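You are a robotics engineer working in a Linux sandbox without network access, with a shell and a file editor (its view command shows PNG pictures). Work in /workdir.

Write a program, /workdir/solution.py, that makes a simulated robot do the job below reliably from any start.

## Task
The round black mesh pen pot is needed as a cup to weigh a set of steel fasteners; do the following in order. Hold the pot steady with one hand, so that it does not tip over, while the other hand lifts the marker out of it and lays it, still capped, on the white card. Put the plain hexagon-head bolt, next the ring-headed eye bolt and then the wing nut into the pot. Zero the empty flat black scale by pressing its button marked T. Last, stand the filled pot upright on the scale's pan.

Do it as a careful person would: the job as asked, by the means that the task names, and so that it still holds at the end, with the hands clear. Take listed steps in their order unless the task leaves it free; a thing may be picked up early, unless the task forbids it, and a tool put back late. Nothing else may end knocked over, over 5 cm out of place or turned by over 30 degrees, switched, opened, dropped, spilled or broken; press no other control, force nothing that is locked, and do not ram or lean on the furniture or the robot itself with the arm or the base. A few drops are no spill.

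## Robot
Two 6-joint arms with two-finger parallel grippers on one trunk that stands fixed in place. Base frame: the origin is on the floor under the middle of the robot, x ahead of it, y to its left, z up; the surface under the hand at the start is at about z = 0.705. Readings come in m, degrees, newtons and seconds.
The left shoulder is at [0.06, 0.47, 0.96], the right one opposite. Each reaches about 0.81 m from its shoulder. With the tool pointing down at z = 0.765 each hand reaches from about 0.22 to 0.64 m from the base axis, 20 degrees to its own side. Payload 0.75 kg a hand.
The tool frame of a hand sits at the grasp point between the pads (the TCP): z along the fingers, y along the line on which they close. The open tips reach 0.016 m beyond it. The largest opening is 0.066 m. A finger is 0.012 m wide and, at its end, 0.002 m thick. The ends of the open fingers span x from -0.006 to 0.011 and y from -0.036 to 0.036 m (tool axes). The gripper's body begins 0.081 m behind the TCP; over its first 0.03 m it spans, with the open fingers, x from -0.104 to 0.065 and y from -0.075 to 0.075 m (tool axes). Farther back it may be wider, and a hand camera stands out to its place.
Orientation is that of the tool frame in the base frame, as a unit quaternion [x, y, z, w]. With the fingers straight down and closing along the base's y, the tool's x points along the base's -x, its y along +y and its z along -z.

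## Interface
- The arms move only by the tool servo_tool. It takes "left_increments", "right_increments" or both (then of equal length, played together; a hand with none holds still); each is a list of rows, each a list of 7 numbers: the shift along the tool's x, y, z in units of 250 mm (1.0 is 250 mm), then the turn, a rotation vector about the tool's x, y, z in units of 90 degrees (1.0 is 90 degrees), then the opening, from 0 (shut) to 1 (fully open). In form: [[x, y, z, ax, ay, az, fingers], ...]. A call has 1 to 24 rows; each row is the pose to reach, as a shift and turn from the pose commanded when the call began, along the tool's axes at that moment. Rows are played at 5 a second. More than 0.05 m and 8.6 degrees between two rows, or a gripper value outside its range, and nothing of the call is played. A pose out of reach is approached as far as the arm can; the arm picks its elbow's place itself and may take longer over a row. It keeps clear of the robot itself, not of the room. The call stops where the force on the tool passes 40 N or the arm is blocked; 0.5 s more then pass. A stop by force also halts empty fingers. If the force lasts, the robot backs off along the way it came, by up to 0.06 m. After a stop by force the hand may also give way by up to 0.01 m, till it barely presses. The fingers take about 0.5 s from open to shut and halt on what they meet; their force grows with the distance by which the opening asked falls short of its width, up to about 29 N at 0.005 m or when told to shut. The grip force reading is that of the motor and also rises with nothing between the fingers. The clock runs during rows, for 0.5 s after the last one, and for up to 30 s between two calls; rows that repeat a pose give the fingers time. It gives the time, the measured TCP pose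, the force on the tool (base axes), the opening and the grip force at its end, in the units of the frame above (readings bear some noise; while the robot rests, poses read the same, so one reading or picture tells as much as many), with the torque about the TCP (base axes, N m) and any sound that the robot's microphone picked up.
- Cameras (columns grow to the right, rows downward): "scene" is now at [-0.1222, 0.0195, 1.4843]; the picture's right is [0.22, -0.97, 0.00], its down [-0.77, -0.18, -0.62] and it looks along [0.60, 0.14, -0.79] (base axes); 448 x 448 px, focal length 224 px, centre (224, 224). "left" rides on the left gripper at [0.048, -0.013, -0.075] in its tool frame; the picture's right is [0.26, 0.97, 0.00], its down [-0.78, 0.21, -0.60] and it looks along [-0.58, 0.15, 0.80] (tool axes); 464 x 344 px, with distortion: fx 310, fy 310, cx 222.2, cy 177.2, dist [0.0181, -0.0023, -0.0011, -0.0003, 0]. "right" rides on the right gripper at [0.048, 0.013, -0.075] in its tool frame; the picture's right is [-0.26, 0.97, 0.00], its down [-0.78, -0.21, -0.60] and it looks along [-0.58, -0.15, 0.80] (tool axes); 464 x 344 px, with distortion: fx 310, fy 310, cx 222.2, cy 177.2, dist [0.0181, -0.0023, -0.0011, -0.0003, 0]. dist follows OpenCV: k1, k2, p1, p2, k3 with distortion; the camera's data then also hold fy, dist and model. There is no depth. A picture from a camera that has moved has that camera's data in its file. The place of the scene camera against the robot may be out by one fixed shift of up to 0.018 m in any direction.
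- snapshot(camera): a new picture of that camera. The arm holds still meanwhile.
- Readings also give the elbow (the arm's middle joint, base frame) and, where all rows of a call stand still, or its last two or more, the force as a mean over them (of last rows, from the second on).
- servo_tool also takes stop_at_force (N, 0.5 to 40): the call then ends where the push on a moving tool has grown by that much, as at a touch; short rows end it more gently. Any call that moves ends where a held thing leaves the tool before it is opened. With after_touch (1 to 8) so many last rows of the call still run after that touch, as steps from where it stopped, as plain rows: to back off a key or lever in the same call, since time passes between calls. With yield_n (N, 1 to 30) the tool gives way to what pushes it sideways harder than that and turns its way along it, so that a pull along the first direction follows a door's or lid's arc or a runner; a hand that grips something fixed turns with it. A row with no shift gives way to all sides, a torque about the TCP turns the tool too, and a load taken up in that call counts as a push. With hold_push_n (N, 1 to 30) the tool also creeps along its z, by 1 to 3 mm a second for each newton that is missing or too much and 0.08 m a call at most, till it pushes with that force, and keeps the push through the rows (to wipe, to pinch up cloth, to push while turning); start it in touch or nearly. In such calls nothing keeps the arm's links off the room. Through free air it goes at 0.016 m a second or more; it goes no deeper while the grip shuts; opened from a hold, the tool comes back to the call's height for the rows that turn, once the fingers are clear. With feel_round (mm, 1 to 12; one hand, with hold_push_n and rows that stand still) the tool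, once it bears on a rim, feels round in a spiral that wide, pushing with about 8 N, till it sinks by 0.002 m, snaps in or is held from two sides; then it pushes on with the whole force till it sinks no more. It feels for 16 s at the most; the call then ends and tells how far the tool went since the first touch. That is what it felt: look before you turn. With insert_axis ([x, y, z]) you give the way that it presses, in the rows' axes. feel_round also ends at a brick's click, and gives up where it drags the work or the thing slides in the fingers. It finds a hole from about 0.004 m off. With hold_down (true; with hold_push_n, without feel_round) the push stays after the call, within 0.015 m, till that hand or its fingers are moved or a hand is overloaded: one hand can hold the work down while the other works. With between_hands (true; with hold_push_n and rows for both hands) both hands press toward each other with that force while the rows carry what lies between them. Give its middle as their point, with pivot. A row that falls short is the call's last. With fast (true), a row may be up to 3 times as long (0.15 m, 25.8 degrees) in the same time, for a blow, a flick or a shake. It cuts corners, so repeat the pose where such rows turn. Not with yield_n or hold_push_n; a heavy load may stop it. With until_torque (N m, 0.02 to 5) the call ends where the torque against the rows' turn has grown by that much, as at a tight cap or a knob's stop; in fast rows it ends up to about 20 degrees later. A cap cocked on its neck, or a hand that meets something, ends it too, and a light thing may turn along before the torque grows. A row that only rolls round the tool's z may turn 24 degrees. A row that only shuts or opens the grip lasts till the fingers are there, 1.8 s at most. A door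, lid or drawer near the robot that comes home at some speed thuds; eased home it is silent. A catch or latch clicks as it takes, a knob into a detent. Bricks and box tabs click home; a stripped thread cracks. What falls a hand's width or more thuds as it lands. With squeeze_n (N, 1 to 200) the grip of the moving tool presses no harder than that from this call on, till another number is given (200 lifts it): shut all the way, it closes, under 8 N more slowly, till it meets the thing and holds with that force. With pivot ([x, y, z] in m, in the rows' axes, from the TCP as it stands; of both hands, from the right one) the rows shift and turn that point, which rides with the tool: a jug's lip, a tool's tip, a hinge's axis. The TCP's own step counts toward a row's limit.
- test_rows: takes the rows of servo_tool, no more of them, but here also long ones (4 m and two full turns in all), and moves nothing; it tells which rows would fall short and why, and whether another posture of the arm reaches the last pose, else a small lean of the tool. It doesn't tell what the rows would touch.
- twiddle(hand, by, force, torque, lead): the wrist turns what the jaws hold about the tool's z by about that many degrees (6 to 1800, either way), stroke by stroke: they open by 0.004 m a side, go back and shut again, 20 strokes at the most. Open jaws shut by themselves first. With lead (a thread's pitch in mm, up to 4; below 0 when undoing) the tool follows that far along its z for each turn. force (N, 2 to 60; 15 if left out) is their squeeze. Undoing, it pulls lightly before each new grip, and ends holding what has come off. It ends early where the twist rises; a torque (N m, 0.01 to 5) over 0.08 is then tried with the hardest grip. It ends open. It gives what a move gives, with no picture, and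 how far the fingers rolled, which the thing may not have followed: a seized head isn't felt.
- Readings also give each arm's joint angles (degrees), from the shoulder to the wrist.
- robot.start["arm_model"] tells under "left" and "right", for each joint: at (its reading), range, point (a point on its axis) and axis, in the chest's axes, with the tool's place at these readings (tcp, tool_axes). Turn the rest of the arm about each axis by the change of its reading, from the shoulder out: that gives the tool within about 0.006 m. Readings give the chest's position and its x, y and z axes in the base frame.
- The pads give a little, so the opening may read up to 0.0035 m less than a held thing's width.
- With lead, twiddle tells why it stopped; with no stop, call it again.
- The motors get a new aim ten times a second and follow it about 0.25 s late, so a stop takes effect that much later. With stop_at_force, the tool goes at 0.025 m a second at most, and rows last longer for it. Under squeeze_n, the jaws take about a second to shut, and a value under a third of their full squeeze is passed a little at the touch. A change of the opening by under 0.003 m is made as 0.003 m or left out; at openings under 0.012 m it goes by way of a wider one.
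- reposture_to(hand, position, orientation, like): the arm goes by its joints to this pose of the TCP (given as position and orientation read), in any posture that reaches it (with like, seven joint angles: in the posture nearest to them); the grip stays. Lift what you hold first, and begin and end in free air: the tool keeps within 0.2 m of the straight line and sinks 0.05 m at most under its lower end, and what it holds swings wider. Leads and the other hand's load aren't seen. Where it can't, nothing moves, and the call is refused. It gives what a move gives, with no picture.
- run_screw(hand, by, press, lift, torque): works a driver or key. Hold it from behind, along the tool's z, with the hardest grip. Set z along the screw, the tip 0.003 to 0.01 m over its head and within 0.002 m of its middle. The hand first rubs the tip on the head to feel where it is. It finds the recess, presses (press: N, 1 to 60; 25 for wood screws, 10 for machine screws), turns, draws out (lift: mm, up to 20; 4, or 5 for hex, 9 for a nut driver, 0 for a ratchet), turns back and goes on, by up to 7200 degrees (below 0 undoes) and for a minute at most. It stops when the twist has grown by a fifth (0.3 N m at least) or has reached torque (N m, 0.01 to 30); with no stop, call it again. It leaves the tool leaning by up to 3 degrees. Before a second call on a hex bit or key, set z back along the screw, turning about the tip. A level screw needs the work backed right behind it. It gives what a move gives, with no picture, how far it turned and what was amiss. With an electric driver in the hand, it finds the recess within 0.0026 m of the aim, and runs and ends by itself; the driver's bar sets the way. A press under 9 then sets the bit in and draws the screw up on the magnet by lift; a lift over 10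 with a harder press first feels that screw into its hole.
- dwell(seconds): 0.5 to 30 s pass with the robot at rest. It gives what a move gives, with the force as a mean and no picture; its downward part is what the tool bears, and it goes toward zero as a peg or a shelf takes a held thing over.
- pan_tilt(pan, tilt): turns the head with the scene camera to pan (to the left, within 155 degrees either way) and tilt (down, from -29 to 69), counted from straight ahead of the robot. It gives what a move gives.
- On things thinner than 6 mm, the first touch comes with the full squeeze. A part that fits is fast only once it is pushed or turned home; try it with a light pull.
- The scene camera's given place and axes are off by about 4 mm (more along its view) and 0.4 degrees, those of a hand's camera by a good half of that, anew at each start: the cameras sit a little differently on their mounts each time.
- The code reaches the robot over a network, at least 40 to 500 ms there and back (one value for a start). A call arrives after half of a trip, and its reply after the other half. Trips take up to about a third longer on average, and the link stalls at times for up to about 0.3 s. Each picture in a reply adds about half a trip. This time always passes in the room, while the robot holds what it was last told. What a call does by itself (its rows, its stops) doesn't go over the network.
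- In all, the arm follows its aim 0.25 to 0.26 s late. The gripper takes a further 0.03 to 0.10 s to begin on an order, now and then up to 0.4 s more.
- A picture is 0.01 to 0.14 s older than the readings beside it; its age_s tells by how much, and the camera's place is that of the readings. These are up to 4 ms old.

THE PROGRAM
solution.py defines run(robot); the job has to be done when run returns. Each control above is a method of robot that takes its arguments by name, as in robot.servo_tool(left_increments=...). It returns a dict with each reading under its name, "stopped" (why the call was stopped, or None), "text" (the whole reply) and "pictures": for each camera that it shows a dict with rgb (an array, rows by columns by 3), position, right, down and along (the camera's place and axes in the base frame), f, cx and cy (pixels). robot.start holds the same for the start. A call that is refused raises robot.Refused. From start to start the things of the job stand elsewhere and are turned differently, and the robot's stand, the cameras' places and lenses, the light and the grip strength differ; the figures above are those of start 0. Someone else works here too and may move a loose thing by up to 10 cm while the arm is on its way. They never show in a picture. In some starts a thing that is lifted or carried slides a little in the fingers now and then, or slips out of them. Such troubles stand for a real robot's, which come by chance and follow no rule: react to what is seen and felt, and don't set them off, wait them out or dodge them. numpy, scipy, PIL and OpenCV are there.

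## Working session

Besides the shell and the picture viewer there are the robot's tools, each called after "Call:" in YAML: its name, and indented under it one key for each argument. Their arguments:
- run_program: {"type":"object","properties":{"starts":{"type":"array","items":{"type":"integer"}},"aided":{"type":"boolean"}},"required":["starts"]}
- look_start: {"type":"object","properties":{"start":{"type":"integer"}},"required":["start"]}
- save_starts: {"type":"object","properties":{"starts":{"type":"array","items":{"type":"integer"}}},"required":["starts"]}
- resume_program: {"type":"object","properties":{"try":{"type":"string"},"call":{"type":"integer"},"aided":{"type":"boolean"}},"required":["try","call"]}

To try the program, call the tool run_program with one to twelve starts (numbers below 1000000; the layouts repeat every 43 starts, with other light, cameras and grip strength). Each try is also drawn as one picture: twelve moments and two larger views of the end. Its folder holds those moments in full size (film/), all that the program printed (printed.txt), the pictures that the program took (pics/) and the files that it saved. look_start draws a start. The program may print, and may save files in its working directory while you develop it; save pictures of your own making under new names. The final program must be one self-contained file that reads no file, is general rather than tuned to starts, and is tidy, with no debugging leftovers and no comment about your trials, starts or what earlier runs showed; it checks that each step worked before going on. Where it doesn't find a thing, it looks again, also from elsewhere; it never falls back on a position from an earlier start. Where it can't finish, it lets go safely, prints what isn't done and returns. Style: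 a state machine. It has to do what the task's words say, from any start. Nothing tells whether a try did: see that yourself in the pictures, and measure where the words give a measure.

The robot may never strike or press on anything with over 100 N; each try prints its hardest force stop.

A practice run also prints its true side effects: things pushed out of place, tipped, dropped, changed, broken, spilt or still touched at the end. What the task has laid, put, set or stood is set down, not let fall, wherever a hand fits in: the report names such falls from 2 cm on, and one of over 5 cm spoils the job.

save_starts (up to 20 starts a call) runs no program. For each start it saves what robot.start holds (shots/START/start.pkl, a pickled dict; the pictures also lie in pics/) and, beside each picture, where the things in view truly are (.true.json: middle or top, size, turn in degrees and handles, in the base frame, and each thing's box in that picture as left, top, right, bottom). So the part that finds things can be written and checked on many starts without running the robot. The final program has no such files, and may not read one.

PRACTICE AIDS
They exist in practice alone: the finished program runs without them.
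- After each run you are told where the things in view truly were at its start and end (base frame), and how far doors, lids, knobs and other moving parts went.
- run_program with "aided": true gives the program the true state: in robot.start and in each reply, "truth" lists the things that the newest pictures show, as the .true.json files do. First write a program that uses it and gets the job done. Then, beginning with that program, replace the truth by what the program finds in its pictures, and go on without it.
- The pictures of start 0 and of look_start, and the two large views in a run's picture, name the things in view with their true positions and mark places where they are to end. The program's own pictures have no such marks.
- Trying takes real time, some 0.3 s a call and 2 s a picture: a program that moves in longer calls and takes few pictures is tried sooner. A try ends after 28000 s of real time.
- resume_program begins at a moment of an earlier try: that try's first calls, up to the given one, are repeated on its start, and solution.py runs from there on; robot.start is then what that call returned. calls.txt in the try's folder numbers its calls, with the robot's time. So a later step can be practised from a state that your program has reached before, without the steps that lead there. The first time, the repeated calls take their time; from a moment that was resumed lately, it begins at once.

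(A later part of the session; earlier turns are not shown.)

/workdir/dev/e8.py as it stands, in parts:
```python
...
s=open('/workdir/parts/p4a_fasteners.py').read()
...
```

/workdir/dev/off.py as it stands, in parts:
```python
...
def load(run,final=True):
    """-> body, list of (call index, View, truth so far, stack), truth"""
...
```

View /workdir/dev/s.png

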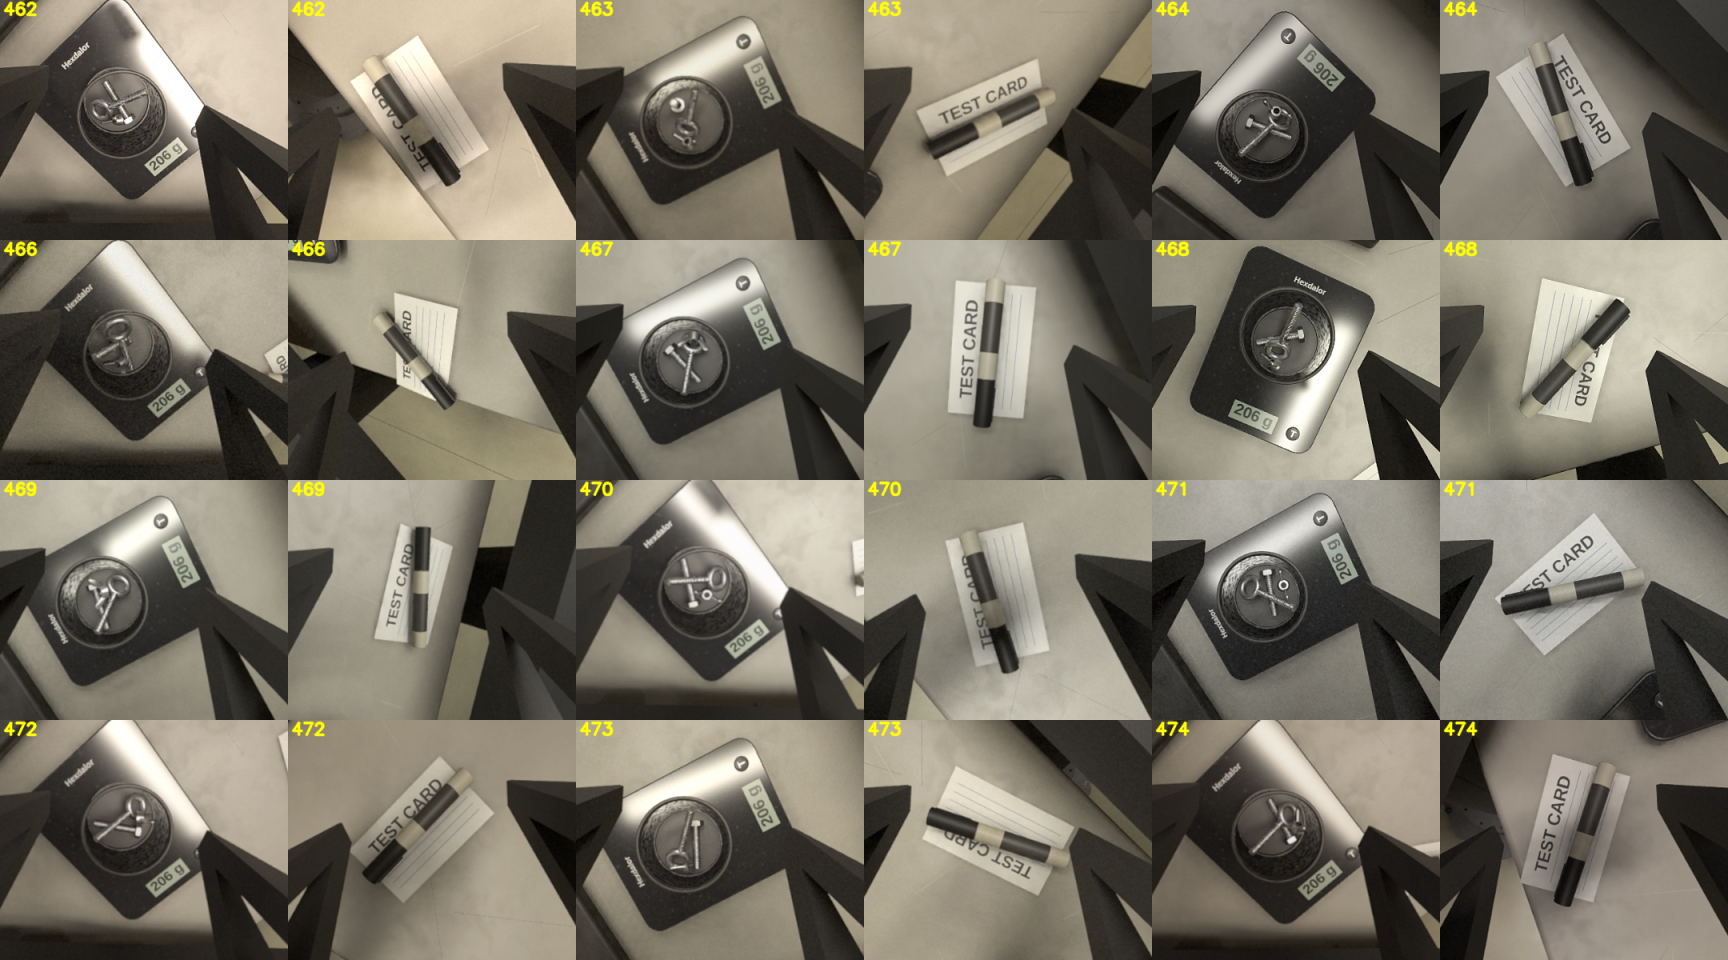

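View /workdir/runs/048_start471/film.png

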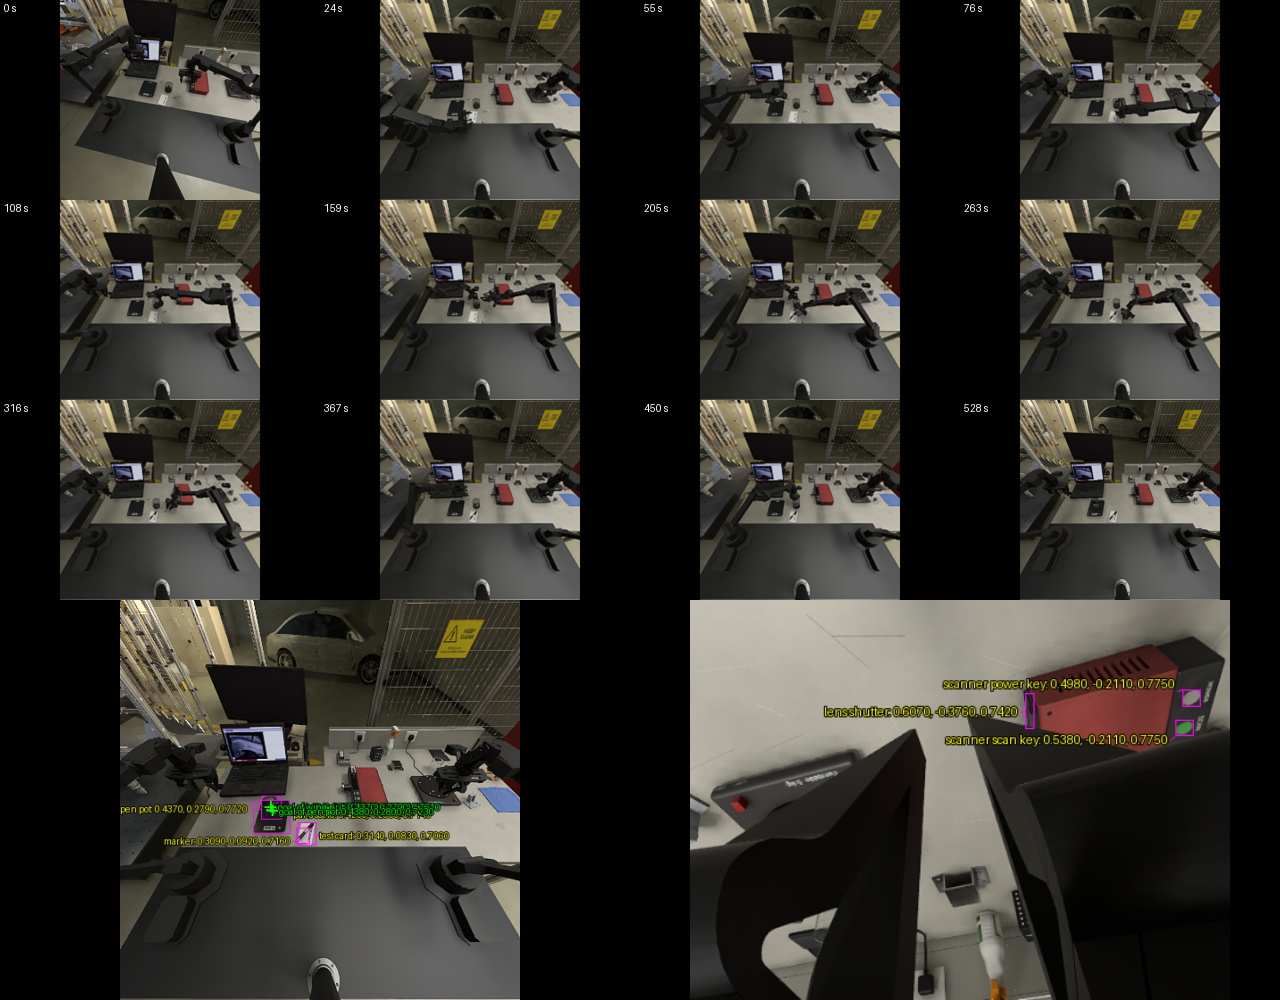

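```bash
cd /workdir; ls runs/048_start471/pics | tail -24; grep -n "def weigh_pot" -A75 solution.py
```

```text
203_scene.json
203_scene.png
208_left.json
208_left.png
210_left.json
210_left.png
213_left.json
213_left.png
223_left.json
223_left.png
227_left.json
227_left.png
241_left.json
241_left.png
246_left.json
246_left.png
247_scene.json
247_scene.png
257_left.json
257_left.png
275_left.json
275_left.png
277_left.json
277_left.png
2406:    def weigh_pot(self):
2407-        if self.things["pot"].p[2] == TABLE:
2408-            self.locate("pot")
2409-        pan = self.known("scale").point(*PAN_AT, SCALE_HEIGHT)
2410-        try:
2411-            carry = self.plan_carry_to(pan)
2412-        except NoWay:
2413-            self.carry_pot(cheapest(self.plan_carry_to, self.bench.places_for_pot()))
2414-            raise
2415-        self.carry_pot(carry, "scale")
2416-        return State.CHECK_POT
2417-
2418-    def check_pot(self):
2419-        shunned = []
2420-        for _ in range(2):
2421-            view = self.look_at(self.known("scale").p, "scale", shunned=shunned)
2422-            self.update(view, "scale")
2423-            scale = self.things["scale"]
2424-            pan = scale.point(*PAN_AT, SCALE_HEIGHT)
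2425-            pot = pot_on_scale(view, pan)
2426-            if pot.score >= RIM_SCORE and np.all(np.abs((pot.p - scale.p) @ scale.axes)[:2] < SCALE_HALF):
2427-                self.things["pot"] = pot
2428-                break
2429-            shunned.append(unit(view.pose()[0] - pan))
2430-        else:
2431-            self.things["pot"] = Thing("pot", self.things["pot"].p, 0.0)
2432-        if self.things["pot"] is not pot or np.linalg.norm(pot.p - pan) > 0.035:
2433-            self.setbacks["pot"] += 1
2434-            return State.WEIGH_POT
2435-        self.finish_step()
2436-        self.steps.append("marker")   # it has to be on the card still
2437-        return State.CHECK_MARKER
2438-
2439-
2440-def run(robot):
2441-    Job(robot).run()
```

```bash
cd /workdir/runs/048_start471/pics; python3 - <<'E'
import cv2, numpy as np, json
names=['223_left','227_left','241_left','246_left','247_scene','257_left']
ims=[]
for n in names:
    im=cv2.imread(n+'.png')
    if 'scene' in n:
        im=cv2.resize(im[150:300,90:290],(464,344),interpolation=cv2.INTER_CUBIC)
    cv2.putText(im,n,(5,20),0,0.7,(0,255,255),2)
    ims.append(im)
    j=json.load(open(n+'.json')); print(n, j.get('position'))
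cv2.imwrite('/workdir/dev/s.png',np.vstack([np.hstack(ims[:3]),np.hstack(ims[3:])]))
E
cd /workdir; grep -n "def carry_pot" -A70 solution.py
```

```text
223_left [0.4441, 0.0516, 0.9991]
227_left [0.426, 0.0948, 0.9235]
241_left [0.4171, 0.2779, 1.0374]
246_left [0.4915, 0.1777, 0.9459]
247_scene [-0.1177, -0.0, 1.4873]
257_left [0.4859, 0.2306, 0.9239]
1999:    def carry_pot(self, carry, onto=None):
2000-        """Stand the pot in another place: on the table, or on the thing that is named."""
2001-        arm = self.pinch(carry.pinch, (GENTLE_SQUEEZE, FULL_SQUEEZE))
2002-        p, R = arm.rest
2003-        pot = self.things["pot"]
2004-        arm.load, arm.way_out = (rod(pot.p, pot.p + POT_HEIGHT * UP, POT_RADIUS, 16) - p) @ R, None
2005-        self.doubted.add("pot")
2006-        arm.slide(p + (POT_TRAVEL - pot.p[2]) * UP, R, speed=0.008, within=0.005)
2007-        arm.check_hold()
2008-        p, R = carry.setting.p + (p - carry.pinch.p)[2] * UP, carry.setting.R
2009-        arm.slide(p + (POT_TRAVEL - carry.foot[2]) * UP, R, speed=0.012)
2010-        arm.check_hold()
2011-        if onto:
2012-            self.confirm(arm, onto)
2013-        arm.way_out = p + ABOVE, R
2014-        self.set_down(arm, p, R)
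2015-        self.things["pot"] = Thing("pot", carry.foot, 0.0, level=carry.foot[2])
2016-
2017-
2018-# ---------------------------------------------------------------------------------------------
2019-# The job
2020-# ---------------------------------------------------------------------------------------------
2021-
2022-State = Enum("State", "SURVEY FIND_MARKER HOLD_POT TAKE_MARKER PICK_MARKER LAY_MARKER CHECK_MARKER END_MARKER "
2023-                      "FIND_FASTENER PICK_FASTENER MOVE_POT INSERT_FASTENER CHECK_FASTENER ZERO_SCALE WEIGH_POT "
2024-                      "CHECK_POT DONE")
2025-# The state that follows a setback; where none is named the same state is tried again.
2026-AFTER_SETBACK = {State.HOLD_POT: State.FIND_MARKER, State.TAKE_MARKER: State.FIND_MARKER,
2027-                 State.PICK_MARKER: State.FIND_MARKER, State.CHECK_MARKER: State.FIND_MARKER,
2028-                 State.PICK_FASTENER: State.FIND_FASTENER, State.CHECK_FASTENER: State.FIND_FASTENER,
2029-                 State.MOVE_POT: State.FIND_FASTENER, State.WEIGH_POT: State.CHECK_POT}
2030-STEPS = {"marker": "the marker is not on the card", "bolt": "the bolt is not in the pot",
2031-         "eye bolt": "the eye bolt is not in the pot", "wing nut": "the wing nut is not in the pot",
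2032-         "scale": "the scale is not zeroed", "pot": "the pot is not on the scale"}
2033-SURVEY_LOOKS = 7        # with each hand
2034-MOST_SETBACKS = 8       # in one step
2035-CAP_WITH_RIM = 0.0204   # the opening from which the fingers have caught the pot's rim along with the cap
2036-AWKWARD = 9.0           # the cost of a fastener's plan from which the pot is rather moved first
2037-
2038-Fetch = namedtuple("Fetch", "cost grasp")
2039-
2040-
2041-class Job(Worker):
2042-    """The state machine. Each state is the method of its name, which gives the next state."""
2043-
2044-    def __init__(self, robot):
2045-        super().__init__(robot)
2046-        self.steps = list(STEPS)   # what is still to do
2047-        self.setbacks = Counter()
2048-        self.sightings, self.survey_views = [], []
2049-        self.lost_at = {}          # where things were last in a hand
2050-        self.carry = None          # a planned move of the pot
2051-        self.pot_moves = Counter()
2052-        self.covered = 0.0         # the share of the pot's floor that was covered after the last fastener
2053-
2054-    def run(self):
2055-        state = State.SURVEY
2056-        while state != State.DONE and self.setbacks[self.steps[0]] <= MOST_SETBACKS:
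2057-            try:
2058-                state = getattr(self, state.name.lower())()
2059-            except Exception as trouble:   # a refused call or a fit that fails is a setback like any other
2060-                print(f"{state.name}: {trouble}")
2061-                self.setbacks[self.steps[0]] += 1
2062-                if isinstance(trouble, NoWay) and self.steps[0] == "marker":
2063-                    self.doubted.add("card")
2064-                self.carefully(self.recover)
2065-                state = AFTER_SETBACK.get(state, state)
2066-        self.leave()
2067-        print("Not done: " + "; ".join(STEPS[step] for step in self.steps) if self.steps else "The job is done.")
2068-
2069-    def finish_step(self):
```

View /workdir/dev/s.png

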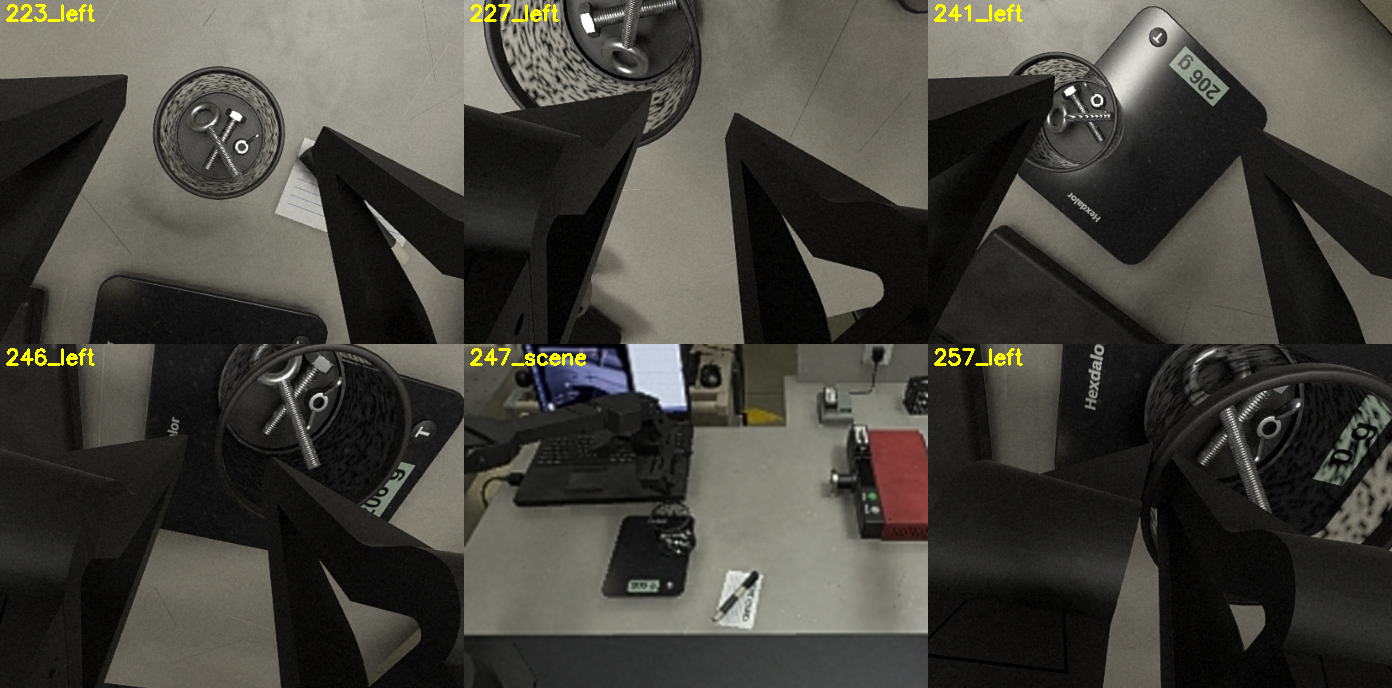

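Call:
run_program:
  starts: [475,476,477,478,479,480,481,482,483,484,485,486]

```text
start 475: the program ran to its end; ended at 556 s after 260 calls; force stops 0; side effects: none; picture: runs/049_start475/film.png
truly, at the start (base frame, m): pen pot middle [0.5, -0.1, 0.754], turned -90.0 degrees; marker middle [0.489, -0.1, 0.768], turned -180.0 degrees; test card middle [0.276, -0.151, 0.706], turned 128.0 degrees; eye bolt middle [0.536, -0.202, 0.709], turned -21.0 degrees; parts scale tare button middle [0.384, 0.075, 0.724], slid to -0.0 (shut 0.0, open 0.002); parts scale pan top [0.488, 0.13, 0.723], turned -90.0 degrees; scanner power key middle [0.548, -0.361, 0.775], slid to -0.0 (shut 0.0, open 0.002); scanner scan key middle [0.588, -0.361, 0.775], slid to -0.0 (shut 0.0, open 0.002); parts scale middle [0.47, 0.13, 0.714], turned -90.0 degrees; red scanner panel middle [0.67, -0.401, 0.755], turned -90.0 degrees; battery latch middle [0.755, -0.356, 0.811], turned to 0.0 degrees (shut 0.0, open 90.0); battery pack middle [0.775, -0.356, 0.789], turned -90.0 degrees
truly, at the end (base frame, m): pen pot middle [0.491, 0.108, 0.772], turned -143.0 degrees; marker middle [0.279, -0.16, 0.716], turned 9.0 degrees; test card middle [0.281, -0.154, 0.706], turned 129.0 degrees; bolt middle [0.495, 0.109, 0.736], turned 38.0 degrees; eye bolt middle [0.489, 0.106, 0.753], turned -47.0 degrees; wing nut middle [0.5, 0.134, 0.737], turned 169.0 degrees; parts scale tare button middle [0.384, 0.075, 0.724], slid to -0.0 (shut 0.0, open 0.002); parts scale pan top [0.488, 0.13, 0.723], turned -90.0 degrees; scanner power key middle [0.548, -0.361, 0.775], slid to -0.0 (shut 0.0, open 0.002); scanner scan key middle [0.588, -0.361, 0.775],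 slid to -0.0 (shut 0.0, open 0.002)
truly, parts that move: parts scale tare button slides from 0 (shut) to 2 (open) mm: -0 at the start, -0 to 2 on the way, -0 at the end; scanner power key slides from 0 (shut) to 2 (open) mm: -0 at the start, -0 to -0 on the way, -0 at the end; scanner scan key slides from 0 (shut) to 2 (open) mm: -0 at the start, -0 to -0 on the way, -0 at the end; battery latch turns from 0 (shut) to 90 (open) degrees: 0 at the start, 0 to 0 on the way, 0 at the end; laptop space key slides from 0 (shut) to 2 (open) mm: -0 at the start, -0 to -0 on the way, -0 at the end; laptop lid turns from 0 (shut) to 110 (open) degrees: 110.2 at the start, 110.2 to 110.2 on the way, 110.2 at the end; laptop enter key slides from 0 (shut) to 2 (open) mm: -0 at the start, -0 to -0 on the way, -0 at the end; laptop power key slides from 0 (shut) to 2 (open) mm: -0 at the start, -0 to -0 on the way, -0 at the end
The job is done.

start 476: the program ran to its end; ended at 544 s after 238 calls; force stops 1, the hardest at 40 N; side effects: none; picture: runs/049_start476/film.png
truly, at the start (base frame, m): pen pot middle [0.495, 0.071, 0.754], turned -45.0 degrees; test card middle [0.309, -0.087, 0.706], turned -59.0 degrees; bolt middle [0.402, 0.008, 0.714], turned 76.0 degrees; eye bolt middle [0.481, -0.045, 0.709], turned -75.0 degrees; wing nut middle [0.584, 0.167, 0.715], turned 39.0 degrees; parts scale pan top [0.324, 0.225, 0.723], turned -45.0 degrees; marker cap middle [0.473, 0.049, 0.816], turned -135.0 degrees; parts scale middle [0.311, 0.212, 0.714], turned -45.0 degrees; scanner power key middle [0.714, -0.08, 0.775], slid to -0.0 (shut 0.0, open 0.002)
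truly, at the end (base frame, m): pen pot middle [0.32, 0.231, 0.772], turned -50.0 degrees; marker middle [0.3, -0.086, 0.716], turned -146.0 degrees; test card middle [0.31, -0.087, 0.706], turned -59.0 degrees; bolt middle [0.324, 0.224, 0.735], turned 1.0 degrees; eye bolt middle [0.323, 0.229, 0.753], turned -116.0 degrees; wing nut middle [0.316, 0.208, 0.736], turned -9.0 degrees; parts scale tare button middle [0.289, 0.113, 0.724], slid to -0.0 (shut 0.0, open 0.002); parts scale pan top [0.324, 0.225, 0.723], turned -45.0 degrees; laptop space key middle [0.355, 0.561, 0.738], slid to -0.0 (shut 0.0, open 0.002); laptop middle [0.385, 0.553, 0.725], turned -42.0 degrees; laptop enter key middle [0.482, 0.497, 0.738], slid to -0.0 (shut 0.0, open 0.002); laptop lid middle [0.533, 0.671, 0.872], turned to 110.2 degrees (shut 0.0, open 110.0); parts scale middle [0.311, 0.212, 0.714], turned -45.0 degrees
truly, parts that move: scanner power key slides from 0 (shut) to 2 (open) mm: -0 at the start, -0 to -0 on the way, -0 at the end; laptop space key slides from 0 (shut) to 2 (open) mm: -0 at the start, -0 to -0 on the way, -0 at the end; laptop enter key slides from 0 (shut) to 2 (open) mm: -0 at the start, -0 to -0 on the way, -0 at the end; laptop lid turns from 0 (shut) to 110 (open) degrees: 110.2 at the start, 110.2 to 110.2 on the way, 110.2 at the end; laptop power key slides from 0 (shut) to 2 (open) mm: -0 at the start, -0 to -0 on the way, -0 at the end; parts scale tare button slides from 0 (shut) to 2 (open) mm: -0 at the start, -0 to 2 on the way, -0 at the end; battery latch turns from 0 (shut) to 90 (open) degrees: 0 at the start, 0 to 0 on the way, 0 at the end; scanner scan key slides from 0 (shut) to 2 (open) mm: -0 at the start, -0 to -0 on the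 way, -0 at the end
PICK_FASTENER: the left arm has stopped: stopped in row 3 (left hand): the force on the tool passed its limit at 40 N (the readings are from after the stop); the commanded pose is now the measured one
The job is done.

start 477: the program ran to its end; ended at 564 s after 237 calls; force stops 0; side effects: none; picture: runs/049_start477/film.png
truly, at the start (base frame, m): pen pot middle [0.495, 0.071, 0.754], turned -45.0 degrees; marker middle [0.487, 0.063, 0.768], turned -135.0 degrees; test card middle [0.36, 0.009, 0.706], turned 121.0 degrees; bolt middle [0.502, -0.167, 0.714], turned -59.0 degrees; eye bolt middle [0.603, -0.105, 0.709], turned -87.0 degrees; wing nut middle [0.63, 0.196, 0.715], turned -122.0 degrees; parts scale pan top [0.324, 0.225, 0.723], turned -45.0 degrees; marker cap middle [0.473, 0.049, 0.816], turned -135.0 degrees; parts scale middle [0.311, 0.212, 0.714], turned -45.0 degrees
truly, at the end (base frame, m): pen pot middle [0.321, 0.225, 0.772], turned -51.0 degrees; marker middle [0.351, 0.013, 0.716], turned -147.0 degrees; test card middle [0.36, 0.009, 0.706], turned 121.0 degrees; bolt middle [0.33, 0.22, 0.755], turned -71.0 degrees; eye bolt middle [0.321, 0.226, 0.753], turned -141.0 degrees; wing nut middle [0.323, 0.207, 0.739], turned 125.0 degrees; parts scale tare button middle [0.289, 0.112, 0.724], slid to -0.0 (shut 0.0, open 0.002); parts scale pan top [0.324, 0.225, 0.723], turned -45.0 degrees; laptop space key middle [0.355, 0.561, 0.738], slid to -0.0 (shut 0.0, open 0.002); laptop middle [0.386, 0.553, 0.725], turned -42.0 degrees; laptop lid middle [0.533, 0.671, 0.872], turned to 110.2 degrees (shut 0.0, open 110.0); parts scale middle [0.311, 0.212, 0.714], turned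 -45.0 degrees
truly, parts that move: laptop space key slides from 0 (shut) to 2 (open) mm: -0 at the start, -0 to -0 on the way, -0 at the end; laptop lid turns from 0 (shut) to 110 (open) degrees: 110.2 at the start, 110.2 to 110.2 on the way, 110.2 at the end; parts scale tare button slides from 0 (shut) to 2 (open) mm: -0 at the start, -0 to 2 on the way, -0 at the end; scanner power key slides from 0 (shut) to 2 (open) mm: -0 at the start, -0 to -0 on the way, -0 at the end; scanner scan key slides from 0 (shut) to 2 (open) mm: -0 at the start, -0 to -0 on the way, -0 at the end; battery latch turns from 0 (shut) to 90 (open) degrees: 0 at the start, 0 to 0 on the way, 0 at the end; laptop enter key slides from 0 (shut) to 2 (open) mm: -0 at the start, -0 to -0 on the way, -0 at the end; laptop power key slides from 0 (shut) to 2 (open) mm: -0 at the start, -0 to -0 on the way, -0 at the end
The job is done.

start 478: the program ran to its end; ended at 510 s after 233 calls; force stops 0; side effects: none; picture: runs/049_start478/film.png
truly, at the start (base frame, m): pen pot middle [0.45, -0.05, 0.754], turned -90.0 degrees; marker middle [0.439, -0.05, 0.768], turned -180.0 degrees; test card middle [0.258, 0.015, 0.706], turned -90.0 degrees; bolt middle [0.272, -0.291, 0.714], turned -174.0 degrees; eye bolt middle [0.428, -0.15, 0.709], turned 19.0 degrees; parts scale tare button middle [0.334, 0.125, 0.724], slid to -0.0 (shut 0.0, open 0.002); parts scale pan top [0.438, 0.18, 0.723], turned -90.0 degrees; marker cap middle [0.419, -0.05, 0.816], turned -180.0 degrees; scanner power key middle [0.498, -0.311, 0.775], slid to -0.0 (shut 0.0, open 0.002); scanner scan key middle [0.538, -0.311, 0.775], slid to -0.0 (shut 0.0, open 0.002); parts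 scale middle [0.42, 0.18, 0.714], turned -90.0 degrees; red scanner panel middle [0.62, -0.351, 0.755], turned -90.0 degrees; battery latch middle [0.705, -0.306, 0.811], turned to 0.0 degrees (shut 0.0, open 90.0); battery pack middle [0.725, -0.306, 0.789], turned -90.0 degrees
truly, at the end (base frame, m): pen pot middle [0.439, 0.177, 0.772], turned -102.0 degrees; marker middle [0.256, 0.01, 0.716], turned -16.0 degrees; test card middle [0.257, 0.018, 0.706], turned -89.0 degrees; parts scale tare button middle [0.334, 0.125, 0.724], slid to -0.0 (shut 0.0, open 0.002); parts scale pan top [0.438, 0.18, 0.723], turned -90.0 degrees; lens shutter middle [0.607, -0.476, 0.742], slid to 0.0 (shut 0.0, open 0.034); parts scale middle [0.42, 0.18, 0.714], turned -90.0 degrees; red scanner panel middle [0.62, -0.351, 0.755], turned -90.0 degrees
truly, parts that move: parts scale tare button slides from 0 (shut) to 2 (open) mm: -0 at the start, -0 to 2 on the way, -0 at the end; scanner power key slides from 0 (shut) to 2 (open) mm: -0 at the start, -0 to -0 on the way, -0 at the end; scanner scan key slides from 0 (shut) to 2 (open) mm: -0 at the start, -0 to -0 on the way, -0 at the end; battery latch turns from 0 (shut) to 90 (open) degrees: 0 at the start, 0 to 0 on the way, 0 at the end; laptop space key slides from 0 (shut) to 2 (open) mm: -0 at the start, -0 to -0 on the way, -0 at the end; laptop enter key slides from 0 (shut) to 2 (open) mm: -0 at the start, -0 to -0 on the way, -0 at the end; laptop lid turns from 0 (shut) to 110 (open) degrees: 110.2 at the start, 110.2 to 110.2 on the way, 110.2 at the end; lens shutter slides from 0 (shut) to 34 (open) mm: 0 at the start, 0 to 0 on the way, 0 at the end
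The job is done.

start 479: the program ran to its end; ended at 712 s after 309 calls; force stops 0; side effects: none; picture: runs/049_start479/film.png
truly, at the start (base frame, m): pen pot middle [0.45, -0.05, 0.754], turned -90.0 degrees; marker middle [0.439, -0.05, 0.768], turned -180.0 degrees; test card middle [0.244, -0.031, 0.706], turned 149.0 degrees; bolt middle [0.279, -0.151, 0.714], turned -51.0 degrees; eye bolt middle [0.525, -0.173, 0.709], turned -122.0 degrees; parts scale tare button middle [0.334, 0.125, 0.724], slid to -0.0 (shut 0.0, open 0.002); parts scale pan top [0.438, 0.18, 0.723], turned -90.0 degrees; marker cap middle [0.419, -0.05, 0.816], turned -180.0 degrees; parts scale middle [0.42, 0.18, 0.714], turned -90.0 degrees; scanner scan key middle [0.538, -0.311, 0.775], slid to -0.0 (shut 0.0, open 0.002); battery latch middle [0.705, -0.306, 0.811], turned to 0.0 degrees (shut 0.0, open 90.0)
truly, at the end (base frame, m): pen pot middle [0.439, 0.176, 0.772], turned -97.0 degrees; marker middle [0.245, -0.028, 0.716], turned 57.0 degrees; test card middle [0.245, -0.034, 0.706], turned 150.0 degrees; bolt middle [0.44, 0.183, 0.736], turned 73.0 degrees; eye bolt middle [0.438, 0.176, 0.753], turned -33.0 degrees; wing nut middle [0.412, 0.163, 0.737], turned -64.0 degrees; parts scale tare button middle [0.334, 0.125, 0.724], slid to -0.0 (shut 0.0, open 0.002); parts scale pan top [0.438, 0.18, 0.723], turned -90.0 degrees; lens shutter middle [0.607, -0.476, 0.742], slid to 0.0 (shut 0.0, open 0.034); parts scale middle [0.42, 0.18, 0.714], turned -90.0 degrees; red scanner panel middle [0.62, -0.351, 0.755], turned -90.0 degrees
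truly, parts that move: parts scale tare button slides from 0 (shut) to 2 (open) mm: -0 at the start, -0 to 2 on the way, -0 at the end; scanner scan key slides from 0 (shut) to 2 (open) mm: -0 at the start, -0 to -0 on the way, -0 at the end; battery latch turns from 0 (shut) to 90 (open) degrees: 0 at the start, 0 to 0 on the way, 0 at the end; laptop space key slides from 0 (shut) to 2 (open) mm: -0 at the start, -0 to -0 on the way, -0 at the end; laptop lid turns from 0 (shut) to 110 (open) degrees: 110.2 at the start, 110.2 to 110.2 on the way, 110.2 at the end; scanner power key slides from 0 (shut) to 2 (open) mm: -0 at the start, -0 to -0 on the way, -0 at the end; laptop power key slides from 0 (shut) to 2 (open) mm: -0 at the start, -0 to -0 on the way, -0 at the end; laptop enter key slides from 0 (shut) to 2 (open) mm: -0 at the start, -0 to -0 on the way, -0 at the end
TAKE_MARKER: the right hand has no way to take the marker beside the other hand
CHECK_MARKER: the marker is not seen on the card
PICK_MARKER: the marker is not seen in its place
INSERT_FASTENER: the pot is not seen in its place
The job is done.

start 480: the program ran to its end; ended at 539 s after 246 calls; force stops 0; side effects: none; picture: runs/049_start480/film.png
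truly, at the start (base frame, m): pen pot middle [0.495, 0.071, 0.754], turned -45.0 degrees; marker middle [0.487, 0.063, 0.768], turned -135.0 degrees; test card middle [0.31, -0.066, 0.706], turned -123.0 degrees; bolt middle [0.445, -0.083, 0.714], turned -6.0 degrees; eye bolt middle [0.623, -0.186, 0.709], turned -86.0 degrees; wing nut middle [0.535, 0.206, 0.715], turned -48.0 degrees; parts scale pan top [0.324, 0.225, 0.723], turned -45.0 degrees; marker cap middle [0.473, 0.049, 0.816], turned -135.0 degrees; parts scale middle [0.311, 0.212, 0.714], turned -45.0 degrees
truly, at the end (base frame, m): pen pot middle [0.326, 0.222, 0.772], turned -35.0 degrees; marker middle [0.317, -0.05, 0.716], turned -17.0 degrees; test card middle [0.317, -0.063, 0.706], turned -125.0 degrees; bolt middle [0.334, 0.227, 0.733], turned 114.0 degrees; eye bolt middle [0.327, 0.221, 0.753], turned 58.0 degrees; wing nut middle [0.311, 0.204, 0.754], turned 180.0 degrees; parts scale tare button middle [0.289, 0.112, 0.724], slid to -0.0 (shut 0.0, open 0.002); parts scale pan top [0.324, 0.225, 0.723], turned -45.0 degrees; laptop space key middle [0.355, 0.561, 0.738], slid to -0.0 (shut 0.0, open 0.002); laptop middle [0.386, 0.553, 0.725], turned -42.0 degrees; laptop enter key middle [0.483, 0.496, 0.738], slid to -0.0 (shut 0.0, open 0.002); laptop lid middle [0.533, 0.671, 0.872], turned to 110.2 degrees (shut 0.0, open 110.0); parts scale middle [0.311, 0.212, 0.714], turned -45.0 degrees
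truly, parts that move: laptop space key slides from 0 (shut) to 2 (open) mm: -0 at the start, -0 to -0 on the way, -0 at the end; laptop enter key slides from 0 (shut) to 2 (open) mm: -0 at the start, -0 to -0 on the way, -0 at the end; laptop lid turns from 0 (shut) to 110 (open) degrees: 110.2 at the start, 110.2 to 110.2 on the way, 110.2 at the end; parts scale tare button slides from 0 (shut) to 2 (open) mm: -0 at the start, -0 to 2 on the way, -0 at the end; scanner power key slides from 0 (shut) to 2 (open) mm: -0 at the start, -0 to -0 on the way, -0 at the end; scanner scan key slides from 0 (shut) to 2 (open) mm: -0 at the start, -0 to -0 on the way, -0 at the end; battery latch turns from 0 (shut) to 90 (open) degrees: 0 at the start, 0 to 0 on the way, 0 at the end; laptop escape key slides from 0 (shut) to 2 (open) mm: -0 at the start, -0 to -0 on the way, -0 at the end
The job is done.

start 481: the program ran to its end; ended at 537 s after 228 calls; force stops 0; side effects: none; picture: runs/049_start481/film.png
truly, at the start (base frame, m): pen pot middle [0.45, 0.05, 0.754], turned -90.0 degrees; marker middle [0.439, 0.05, 0.768], turned -180.0 degrees; test card middle [0.243, 0.065, 0.706], turned 103.0 degrees; bolt middle [0.336, 0.069, 0.714], turned -63.0 degrees; eye bolt middle [0.37, -0.173, 0.709], turned -70.0 degrees; wing nut middle [0.686, 0.193, 0.715], turned 10.0 degrees; parts scale pan top [0.438, 0.28, 0.723], turned -90.0 degrees; marker cap middle [0.419, 0.05, 0.816], turned -180.0 degrees; parts scale middle [0.42, 0.28, 0.714], turned -90.0 degrees; scanner power key middle [0.498, -0.211, 0.775], slid to -0.0 (shut 0.0, open 0.002); scanner scan key middle [0.538, -0.211, 0.775], slid to -0.0 (shut 0.0, open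 0.002); laptop enter key middle [0.742, 0.36, 0.738], slid to -0.0 (shut 0.0, open 0.002); laptop space key middle [0.698, 0.495, 0.738], slid to -0.0 (shut 0.0, open 0.002); laptop middle [0.714, 0.468, 0.725], turned -87.0 degrees
truly, at the end (base frame, m): pen pot middle [0.433, 0.28, 0.772], turned -95.0 degrees; marker middle [0.244, 0.068, 0.716], turned 14.0 degrees; test card middle [0.244, 0.064, 0.706], turned 103.0 degrees; parts scale middle [0.42, 0.28, 0.714], turned -90.0 degrees; scanner power key middle [0.498, -0.211, 0.775], slid to -0.0 (shut 0.0, open 0.002); scanner scan key middle [0.538, -0.211, 0.775], slid to -0.0 (shut 0.0, open 0.002); lens shutter middle [0.607, -0.376, 0.742], slid to 0.0 (shut 0.0, open 0.034)
truly, parts that move: scanner power key slides from 0 (shut) to 2 (open) mm: -0 at the start, -0 to -0 on the way, -0 at the end; scanner scan key slides from 0 (shut) to 2 (open) mm: -0 at the start, -0 to -0 on the way, -0 at the end; laptop enter key slides from 0 (shut) to 2 (open) mm: -0 at the start, -0 to -0 on the way, -0 at the end; laptop space key slides from 0 (shut) to 2 (open) mm: -0 at the start, -0 to -0 on the way, -0 at the end; parts scale tare button slides from 0 (shut) to 2 (open) mm: -0 at the start, -0 to 2 on the way, -0 at the end; battery latch turns from 0 (shut) to 90 (open) degrees: 0 at the start, 0 to 0 on the way, 0 at the end; laptop lid turns from 0 (shut) to 110 (open) degrees: 110.2 at the start, 110.2 to 110.2 on the way, 110.2 at the end; laptop power key slides from 0 (shut) to 2 (open) mm: -0 at the start, -0 to -0 on the way, -0 at the end
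PICK_FASTENER: the bolt is not seen in its place
The job is done.

start 482: the program ran to its end; ended at 481 s after 224 calls; force stops 0; side effects: none; picture: runs/049_start482/film.png
truly, at the start (base frame, m): pen pot middle [0.45, -0.05, 0.754], turned -90.0 degrees; marker middle [0.439, -0.05, 0.768], turned -180.0 degrees; test card middle [0.273, 0.011, 0.706], turned 85.0 degrees; bolt middle [0.295, -0.119, 0.714], turned 72.0 degrees; eye bolt middle [0.399, -0.202, 0.709], turned -25.0 degrees; parts scale tare button middle [0.334, 0.125, 0.724], slid to -0.0 (shut 0.0, open 0.002); parts scale pan top [0.438, 0.18, 0.723], turned -90.0 degrees; marker cap middle [0.419, -0.05, 0.816], turned -180.0 degrees; parts scale middle [0.42, 0.18, 0.714], turned -90.0 degrees; scanner power key middle [0.498, -0.311, 0.775], slid to -0.0 (shut 0.0, open 0.002); scanner scan key middle [0.538, -0.311, 0.775], slid to -0.0 (shut 0.0, open 0.002)
truly, at the end (base frame, m): pen pot middle [0.436, 0.175, 0.772], turned -91.0 degrees; marker middle [0.279, 0.003, 0.716], turned -5.0 degrees; test card middle [0.28, 0.009, 0.706], turned 85.0 degrees; eye bolt middle [0.443, 0.178, 0.761], turned -7.0 degrees; parts scale tare button middle [0.334, 0.125, 0.724], slid to -0.0 (shut 0.0, open 0.002); parts scale pan top [0.438, 0.18, 0.723], turned -90.0 degrees; parts scale middle [0.42, 0.18, 0.714], turned -90.0 degrees; lens shutter middle [0.607, -0.476, 0.742], slid to 0.0 (shut 0.0, open 0.034)
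truly, parts that move: parts scale tare button slides from 0 (shut) to 2 (open) mm: -0 at the start, -0 to 2 on the way, -0 at the end; scanner power key slides from 0 (shut) to 2 (open) mm: -0 at the start, -0 to -0 on the way, -0 at the end; scanner scan key slides from 0 (shut) to 2 (open) mm: -0 at the start, -0 to -0 on the way, -0 at the end; laptop space key slides from 0 (shut) to 2 (open) mm: -0 at the start, -0 to -0 on the way, -0 at the end; laptop enter key slides from 0 (shut) to 2 (open) mm: -0 at the start, -0 to -0 on the way, -0 at the end; laptop lid turns from 0 (shut) to 110 (open) degrees: 110.2 at the start, 110.2 to 110.2 on the way, 110.2 at the end; laptop power key slides from 0 (shut) to 2 (open) mm: -0 at the start, -0 to -0 on the way, -0 at the end; lens shutter slides from 0 (shut) to 34 (open) mm: 0 at the start, 0 to 0 on the way, 0 at the end
INSERT_FASTENER: the pot is not seen in its place
The job is done.

start 483: the program ran to its end; ended at 527 s after 233 calls; force stops 0; side effects: none; picture: runs/049_start483/film.png
truly, at the start (base frame, m): pen pot middle [0.495, 0.071, 0.754], turned -45.0 degrees; marker middle [0.487, 0.063, 0.768], turned -135.0 degrees; test card middle [0.337, -0.016, 0.706], turned -133.0 degrees; bolt middle [0.376, -0.139, 0.714], turned 137.0 degrees; eye bolt middle [0.561, -0.158, 0.709], turned -67.0 degrees; wing nut middle [0.668, 0.157, 0.715], turned 78.0 degrees; parts scale pan top [0.324, 0.225, 0.723], turned -45.0 degrees; marker cap middle [0.473, 0.049, 0.816], turned -135.0 degrees; parts scale middle [0.311, 0.212, 0.714], turned -45.0 degrees; scanner power key middle [0.713, -0.08, 0.775], slid to -0.0 (shut 0.0, open 0.002)
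truly, at the end (base frame, m): pen pot middle [0.323, 0.225, 0.772], turned -51.0 degrees; marker middle [0.349, -0.013, 0.716], turned -34.0 degrees; test card middle [0.338, -0.014, 0.706], turned -135.0 degrees; bolt middle [0.322, 0.225, 0.736], turned 36.0 degrees; eye bolt middle [0.325, 0.226, 0.754], turned 143.0 degrees; wing nut middle [0.327, 0.2, 0.736], turned -19.0 degrees; parts scale tare button middle [0.289, 0.112, 0.724], slid to -0.0 (shut 0.0, open 0.002); parts scale pan top [0.324, 0.225, 0.723], turned -45.0 degrees; laptop space key middle [0.355, 0.561, 0.738], slid to -0.0 (shut 0.0, open 0.002); laptop middle [0.386, 0.553, 0.725], turned -42.0 degrees; laptop lid middle [0.533, 0.671, 0.872], turned to 110.2 degrees (shut 0.0, open 110.0); parts scale middle [0.311, 0.212, 0.714], turned -45.0 degrees
truly, parts that move: scanner power key slides from 0 (shut) to 2 (open) mm: -0 at the start, -0 to -0 on the way, -0 at the end; laptop space key slides from 0 (shut) to 2 (open) mm: -0 at the start, -0 to -0 on the way, -0 at the end; laptop lid turns from 0 (shut) to 110 (open) degrees: 110.2 at the start, 110.2 to 110.2 on the way, 110.2 at the end; parts scale tare button slides from 0 (shut) to 2 (open) mm: -0 at the start, -0 to 2 on the way, -0 at the end; scanner scan key slides from 0 (shut) to 2 (open) mm: -0 at the start, -0 to -0 on the way, -0 at the end; battery latch turns from 0 (shut) to 90 (open) degrees: 0 at the start, 0 to 0 on the way, 0 at the end; laptop enter key slides from 0 (shut) to 2 (open) mm: -0 at the start, -0 to -0 on the way, -0 at the end; laptop power key slides from 0 (shut) to 2 (open) mm: -0 at the start, -0 to -0 on the way, -0 at the end
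The job is done.

start 484: the program ran to its end; ended at 596 s after 245 calls; force stops 0; side effects: none; picture: runs/049_start484/film.png
truly, at the start (base frame, m): pen pot middle [0.495, 0.071, 0.754], turned -45.0 degrees; marker middle [0.487, 0.063, 0.768], turned -135.0 degrees; test card middle [0.38, -0.03, 0.706], turned 45.0 degrees; bolt middle [0.577, -0.198, 0.714], turned 66.0 degrees; eye bolt middle [0.542, -0.012, 0.709], turned 15.0 degrees; wing nut middle [0.602, 0.253, 0.715], turned 39.0 degrees; parts scale pan top [0.324, 0.225, 0.723], turned -45.0 degrees; marker cap middle [0.473, 0.049, 0.816], turned -135.0 degrees; parts scale middle [0.311, 0.212, 0.714], turned -45.0 degrees; laptop enter key middle [0.483, 0.496, 0.738], slid to -0.0 (shut 0.0, open 0.002); scanner power key middle [0.713, -0.08, 0.775], slid to -0.0 (shut 0.0, open 0.002)
truly, at the end (base frame, m): pen pot middle [0.324, 0.225, 0.772], turned -39.0 degrees; marker middle [0.389, -0.023, 0.716], turned -29.0 degrees; test card middle [0.388, -0.029, 0.706], turned 45.0 degrees; bolt middle [0.336, 0.235, 0.735], turned -40.0 degrees; eye bolt middle [0.328, 0.237, 0.765], turned -131.0 degrees; wing nut middle [0.31, 0.207, 0.733], turned 141.0 degrees; parts scale tare button middle [0.289, 0.112, 0.724], slid to -0.0 (shut 0.0, open 0.002); parts scale pan top [0.324, 0.225, 0.723], turned -45.0 degrees; laptop space key middle [0.355, 0.561, 0.738], slid to -0.0 (shut 0.0, open 0.002); laptop middle [0.386, 0.553, 0.725], turned -42.0 degrees; laptop enter key middle [0.483, 0.496, 0.738], slid to -0.0 (shut 0.0, open 0.002); laptop lid middle [0.533, 0.671, 0.872], turned to 110.2 degrees (shut 0.0, open 110.0); parts scale middle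 [0.311, 0.212, 0.714], turned -45.0 degrees
truly, parts that move: laptop enter key slides from 0 (shut) to 2 (open) mm: -0 at the start, -0 to -0 on the way, -0 at the end; scanner power key slides from 0 (shut) to 2 (open) mm: -0 at the start, -0 to -0 on the way, -0 at the end; laptop space key slides from 0 (shut) to 2 (open) mm: -0 at the start, -0 to -0 on the way, -0 at the end; laptop lid turns from 0 (shut) to 110 (open) degrees: 110.2 at the start, 110.2 to 110.2 on the way, 110.2 at the end; parts scale tare button slides from 0 (shut) to 2 (open) mm: -0 at the start, -0 to 2 on the way, -0 at the end; scanner scan key slides from 0 (shut) to 2 (open) mm: -0 at the start, -0 to -0 on the way, -0 at the end; battery latch turns from 0 (shut) to 90 (open) degrees: 0 at the start, 0 to 0 on the way, 0 at the end; laptop power key slides from 0 (shut) to 2 (open) mm: -0 at the start, -0 to -0 on the way, -0 at the end
The job is done.

start 485: the program ran to its end; ended at 561 s after 236 calls; force stops 0; side effects: none; picture: runs/049_start485/film.png
truly, at the start (base frame, m): pen pot middle [0.45, -0.15, 0.754], turned -90.0 degrees; marker middle [0.439, -0.15, 0.768], turned -180.0 degrees; test card middle [0.245, 0.005, 0.706], turned 76.0 degrees; eye bolt middle [0.437, -0.262, 0.709], turned 30.0 degrees; parts scale tare button middle [0.334, 0.025, 0.724], slid to -0.0 (shut 0.0, open 0.002); parts scale pan top [0.438, 0.08, 0.723], turned -90.0 degrees; scanner power key middle [0.498, -0.411, 0.775], slid to -0.0 (shut 0.0, open 0.002); scanner scan key middle [0.538, -0.411, 0.775], slid to -0.0 (shut 0.0, open 0.002); marker cap middle [0.419, -0.15, 0.816], turned -180.0 degrees; parts scale middle [0.42, 0.08,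 0.714], turned -90.0 degrees; battery latch middle [0.705, -0.406, 0.811], turned to 0.0 degrees (shut 0.0, open 90.0); red scanner panel middle [0.62, -0.451, 0.755], turned -90.0 degrees; battery pack middle [0.725, -0.406, 0.789], turned -90.0 degrees
truly, at the end (base frame, m): pen pot middle [0.441, 0.082, 0.772], turned -91.0 degrees; marker middle [0.25, -0.008, 0.716], turned -14.0 degrees; test card middle [0.248, 0.001, 0.706], turned 76.0 degrees; bolt middle [0.437, 0.094, 0.734], turned 176.0 degrees; eye bolt middle [0.443, 0.084, 0.754], turned 129.0 degrees; wing nut middle [0.432, 0.067, 0.732], turned -59.0 degrees; parts scale tare button middle [0.334, 0.025, 0.724], slid to -0.0 (shut 0.0, open 0.002); parts scale pan top [0.438, 0.08, 0.723], turned -90.0 degrees; scanner power key middle [0.498, -0.411, 0.775], slid to -0.0 (shut 0.0, open 0.002); scanner scan key middle [0.538, -0.411, 0.775], slid to -0.0 (shut 0.0, open 0.002); red scanner panel middle [0.62, -0.451, 0.755], turned -90.0 degrees
truly, parts that move: parts scale tare button slides from 0 (shut) to 2 (open) mm: -0 at the start, -0 to 2 on the way, -0 at the end; scanner power key slides from 0 (shut) to 2 (open) mm: -0 at the start, -0 to -0 on the way, -0 at the end; scanner scan key slides from 0 (shut) to 2 (open) mm: -0 at the start, -0 to -0 on the way, -0 at the end; battery latch turns from 0 (shut) to 90 (open) degrees: 0 at the start, 0 to 0 on the way, 0 at the end; laptop space key slides from 0 (shut) to 2 (open) mm: -0 at the start, -0 to -0 on the way, -0 at the end; laptop enter key slides from 0 (shut) to 2 (open) mm: -0 at the start, -0 to -0 on the way, -0 at the end; laptop power key slides from 0 (shut) to 2 (open) mm: -0 at the start, -0 to -0 on the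 way, -0 at the end; laptop lid turns from 0 (shut) to 110 (open) degrees: 110.2 at the start, 110.2 to 110.2 on the way, 110.2 at the end
PICK_FASTENER: the eye bolt is not seen in its place
The job is done.

start 486: the program ran to its end; ended at 639 s after 263 calls; force stops 0; side effects: none; picture: runs/049_start486/film.png
truly, at the start (base frame, m): pen pot middle [0.495, 0.071, 0.754], turned -45.0 degrees; marker middle [0.487, 0.063, 0.768], turned -135.0 degrees; test card middle [0.398, 0.018, 0.706], turned 140.0 degrees; bolt middle [0.523, -0.242, 0.714], turned -39.0 degrees; eye bolt middle [0.603, -0.104, 0.709], turned 101.0 degrees; wing nut middle [0.562, 0.234, 0.715], turned -157.0 degrees; parts scale pan top [0.324, 0.225, 0.723], turned -45.0 degrees; marker cap middle [0.473, 0.049, 0.816], turned -135.0 degrees; parts scale middle [0.311, 0.212, 0.714], turned -45.0 degrees; scanner power key middle [0.713, -0.08, 0.775], slid to -0.0 (shut 0.0, open 0.002); laptop enter key middle [0.483, 0.496, 0.738], slid to -0.0 (shut 0.0, open 0.002)
truly, at the end (base frame, m): pen pot middle [0.324, 0.226, 0.772], turned -38.0 degrees; marker middle [0.388, 0.018, 0.716], turned -143.0 degrees; test card middle [0.393, 0.013, 0.706], turned 139.0 degrees; parts scale tare button middle [0.289, 0.112, 0.724], slid to -0.0 (shut 0.0, open 0.002); laptop space key middle [0.355, 0.561, 0.738], slid to -0.0 (shut 0.0, open 0.002); laptop middle [0.386, 0.553, 0.725], turned -42.0 degrees; laptop lid middle [0.533, 0.671, 0.872], turned to 110.2 degrees (shut 0.0, open 110.0); parts scale middle [0.311, 0.212, 0.714], turned -45.0 degrees
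truly, parts that move: scanner power key slides from 0 (shut) to 2 (open) mm: -0 at the start, -0 to -0 on the way, -0 at the end; laptop enter key slides from 0 (shut) to 2 (open) mm: -0 at the start, -0 to -0 on the way, -0 at the end; laptop space key slides from 0 (shut) to 2 (open) mm: -0 at the start, -0 to -0 on the way, -0 at the end; laptop lid turns from 0 (shut) to 110 (open) degrees: 110.2 at the start, 110.2 to 110.2 on the way, 110.2 at the end; parts scale tare button slides from 0 (shut) to 2 (open) mm: -0 at the start, -0 to 2 on the way, -0 at the end; scanner scan key slides from 0 (shut) to 2 (open) mm: -0 at the start, -0 to -0 on the way, -0 at the end; battery latch turns from 0 (shut) to 90 (open) degrees: 0 at the start, 0 to 0 on the way, 0 at the end; laptop power key slides from 0 (shut) to 2 (open) mm: -0 at the start, -0 to -0 on the way, -0 at the end
INSERT_FASTENER: the right arm has stopped: stopped in row 9 (right hand): the held thing left the tool; the commanded pose is now the measured one
PICK_FASTENER: the wing nut is not seen in its place
The job is done.
```

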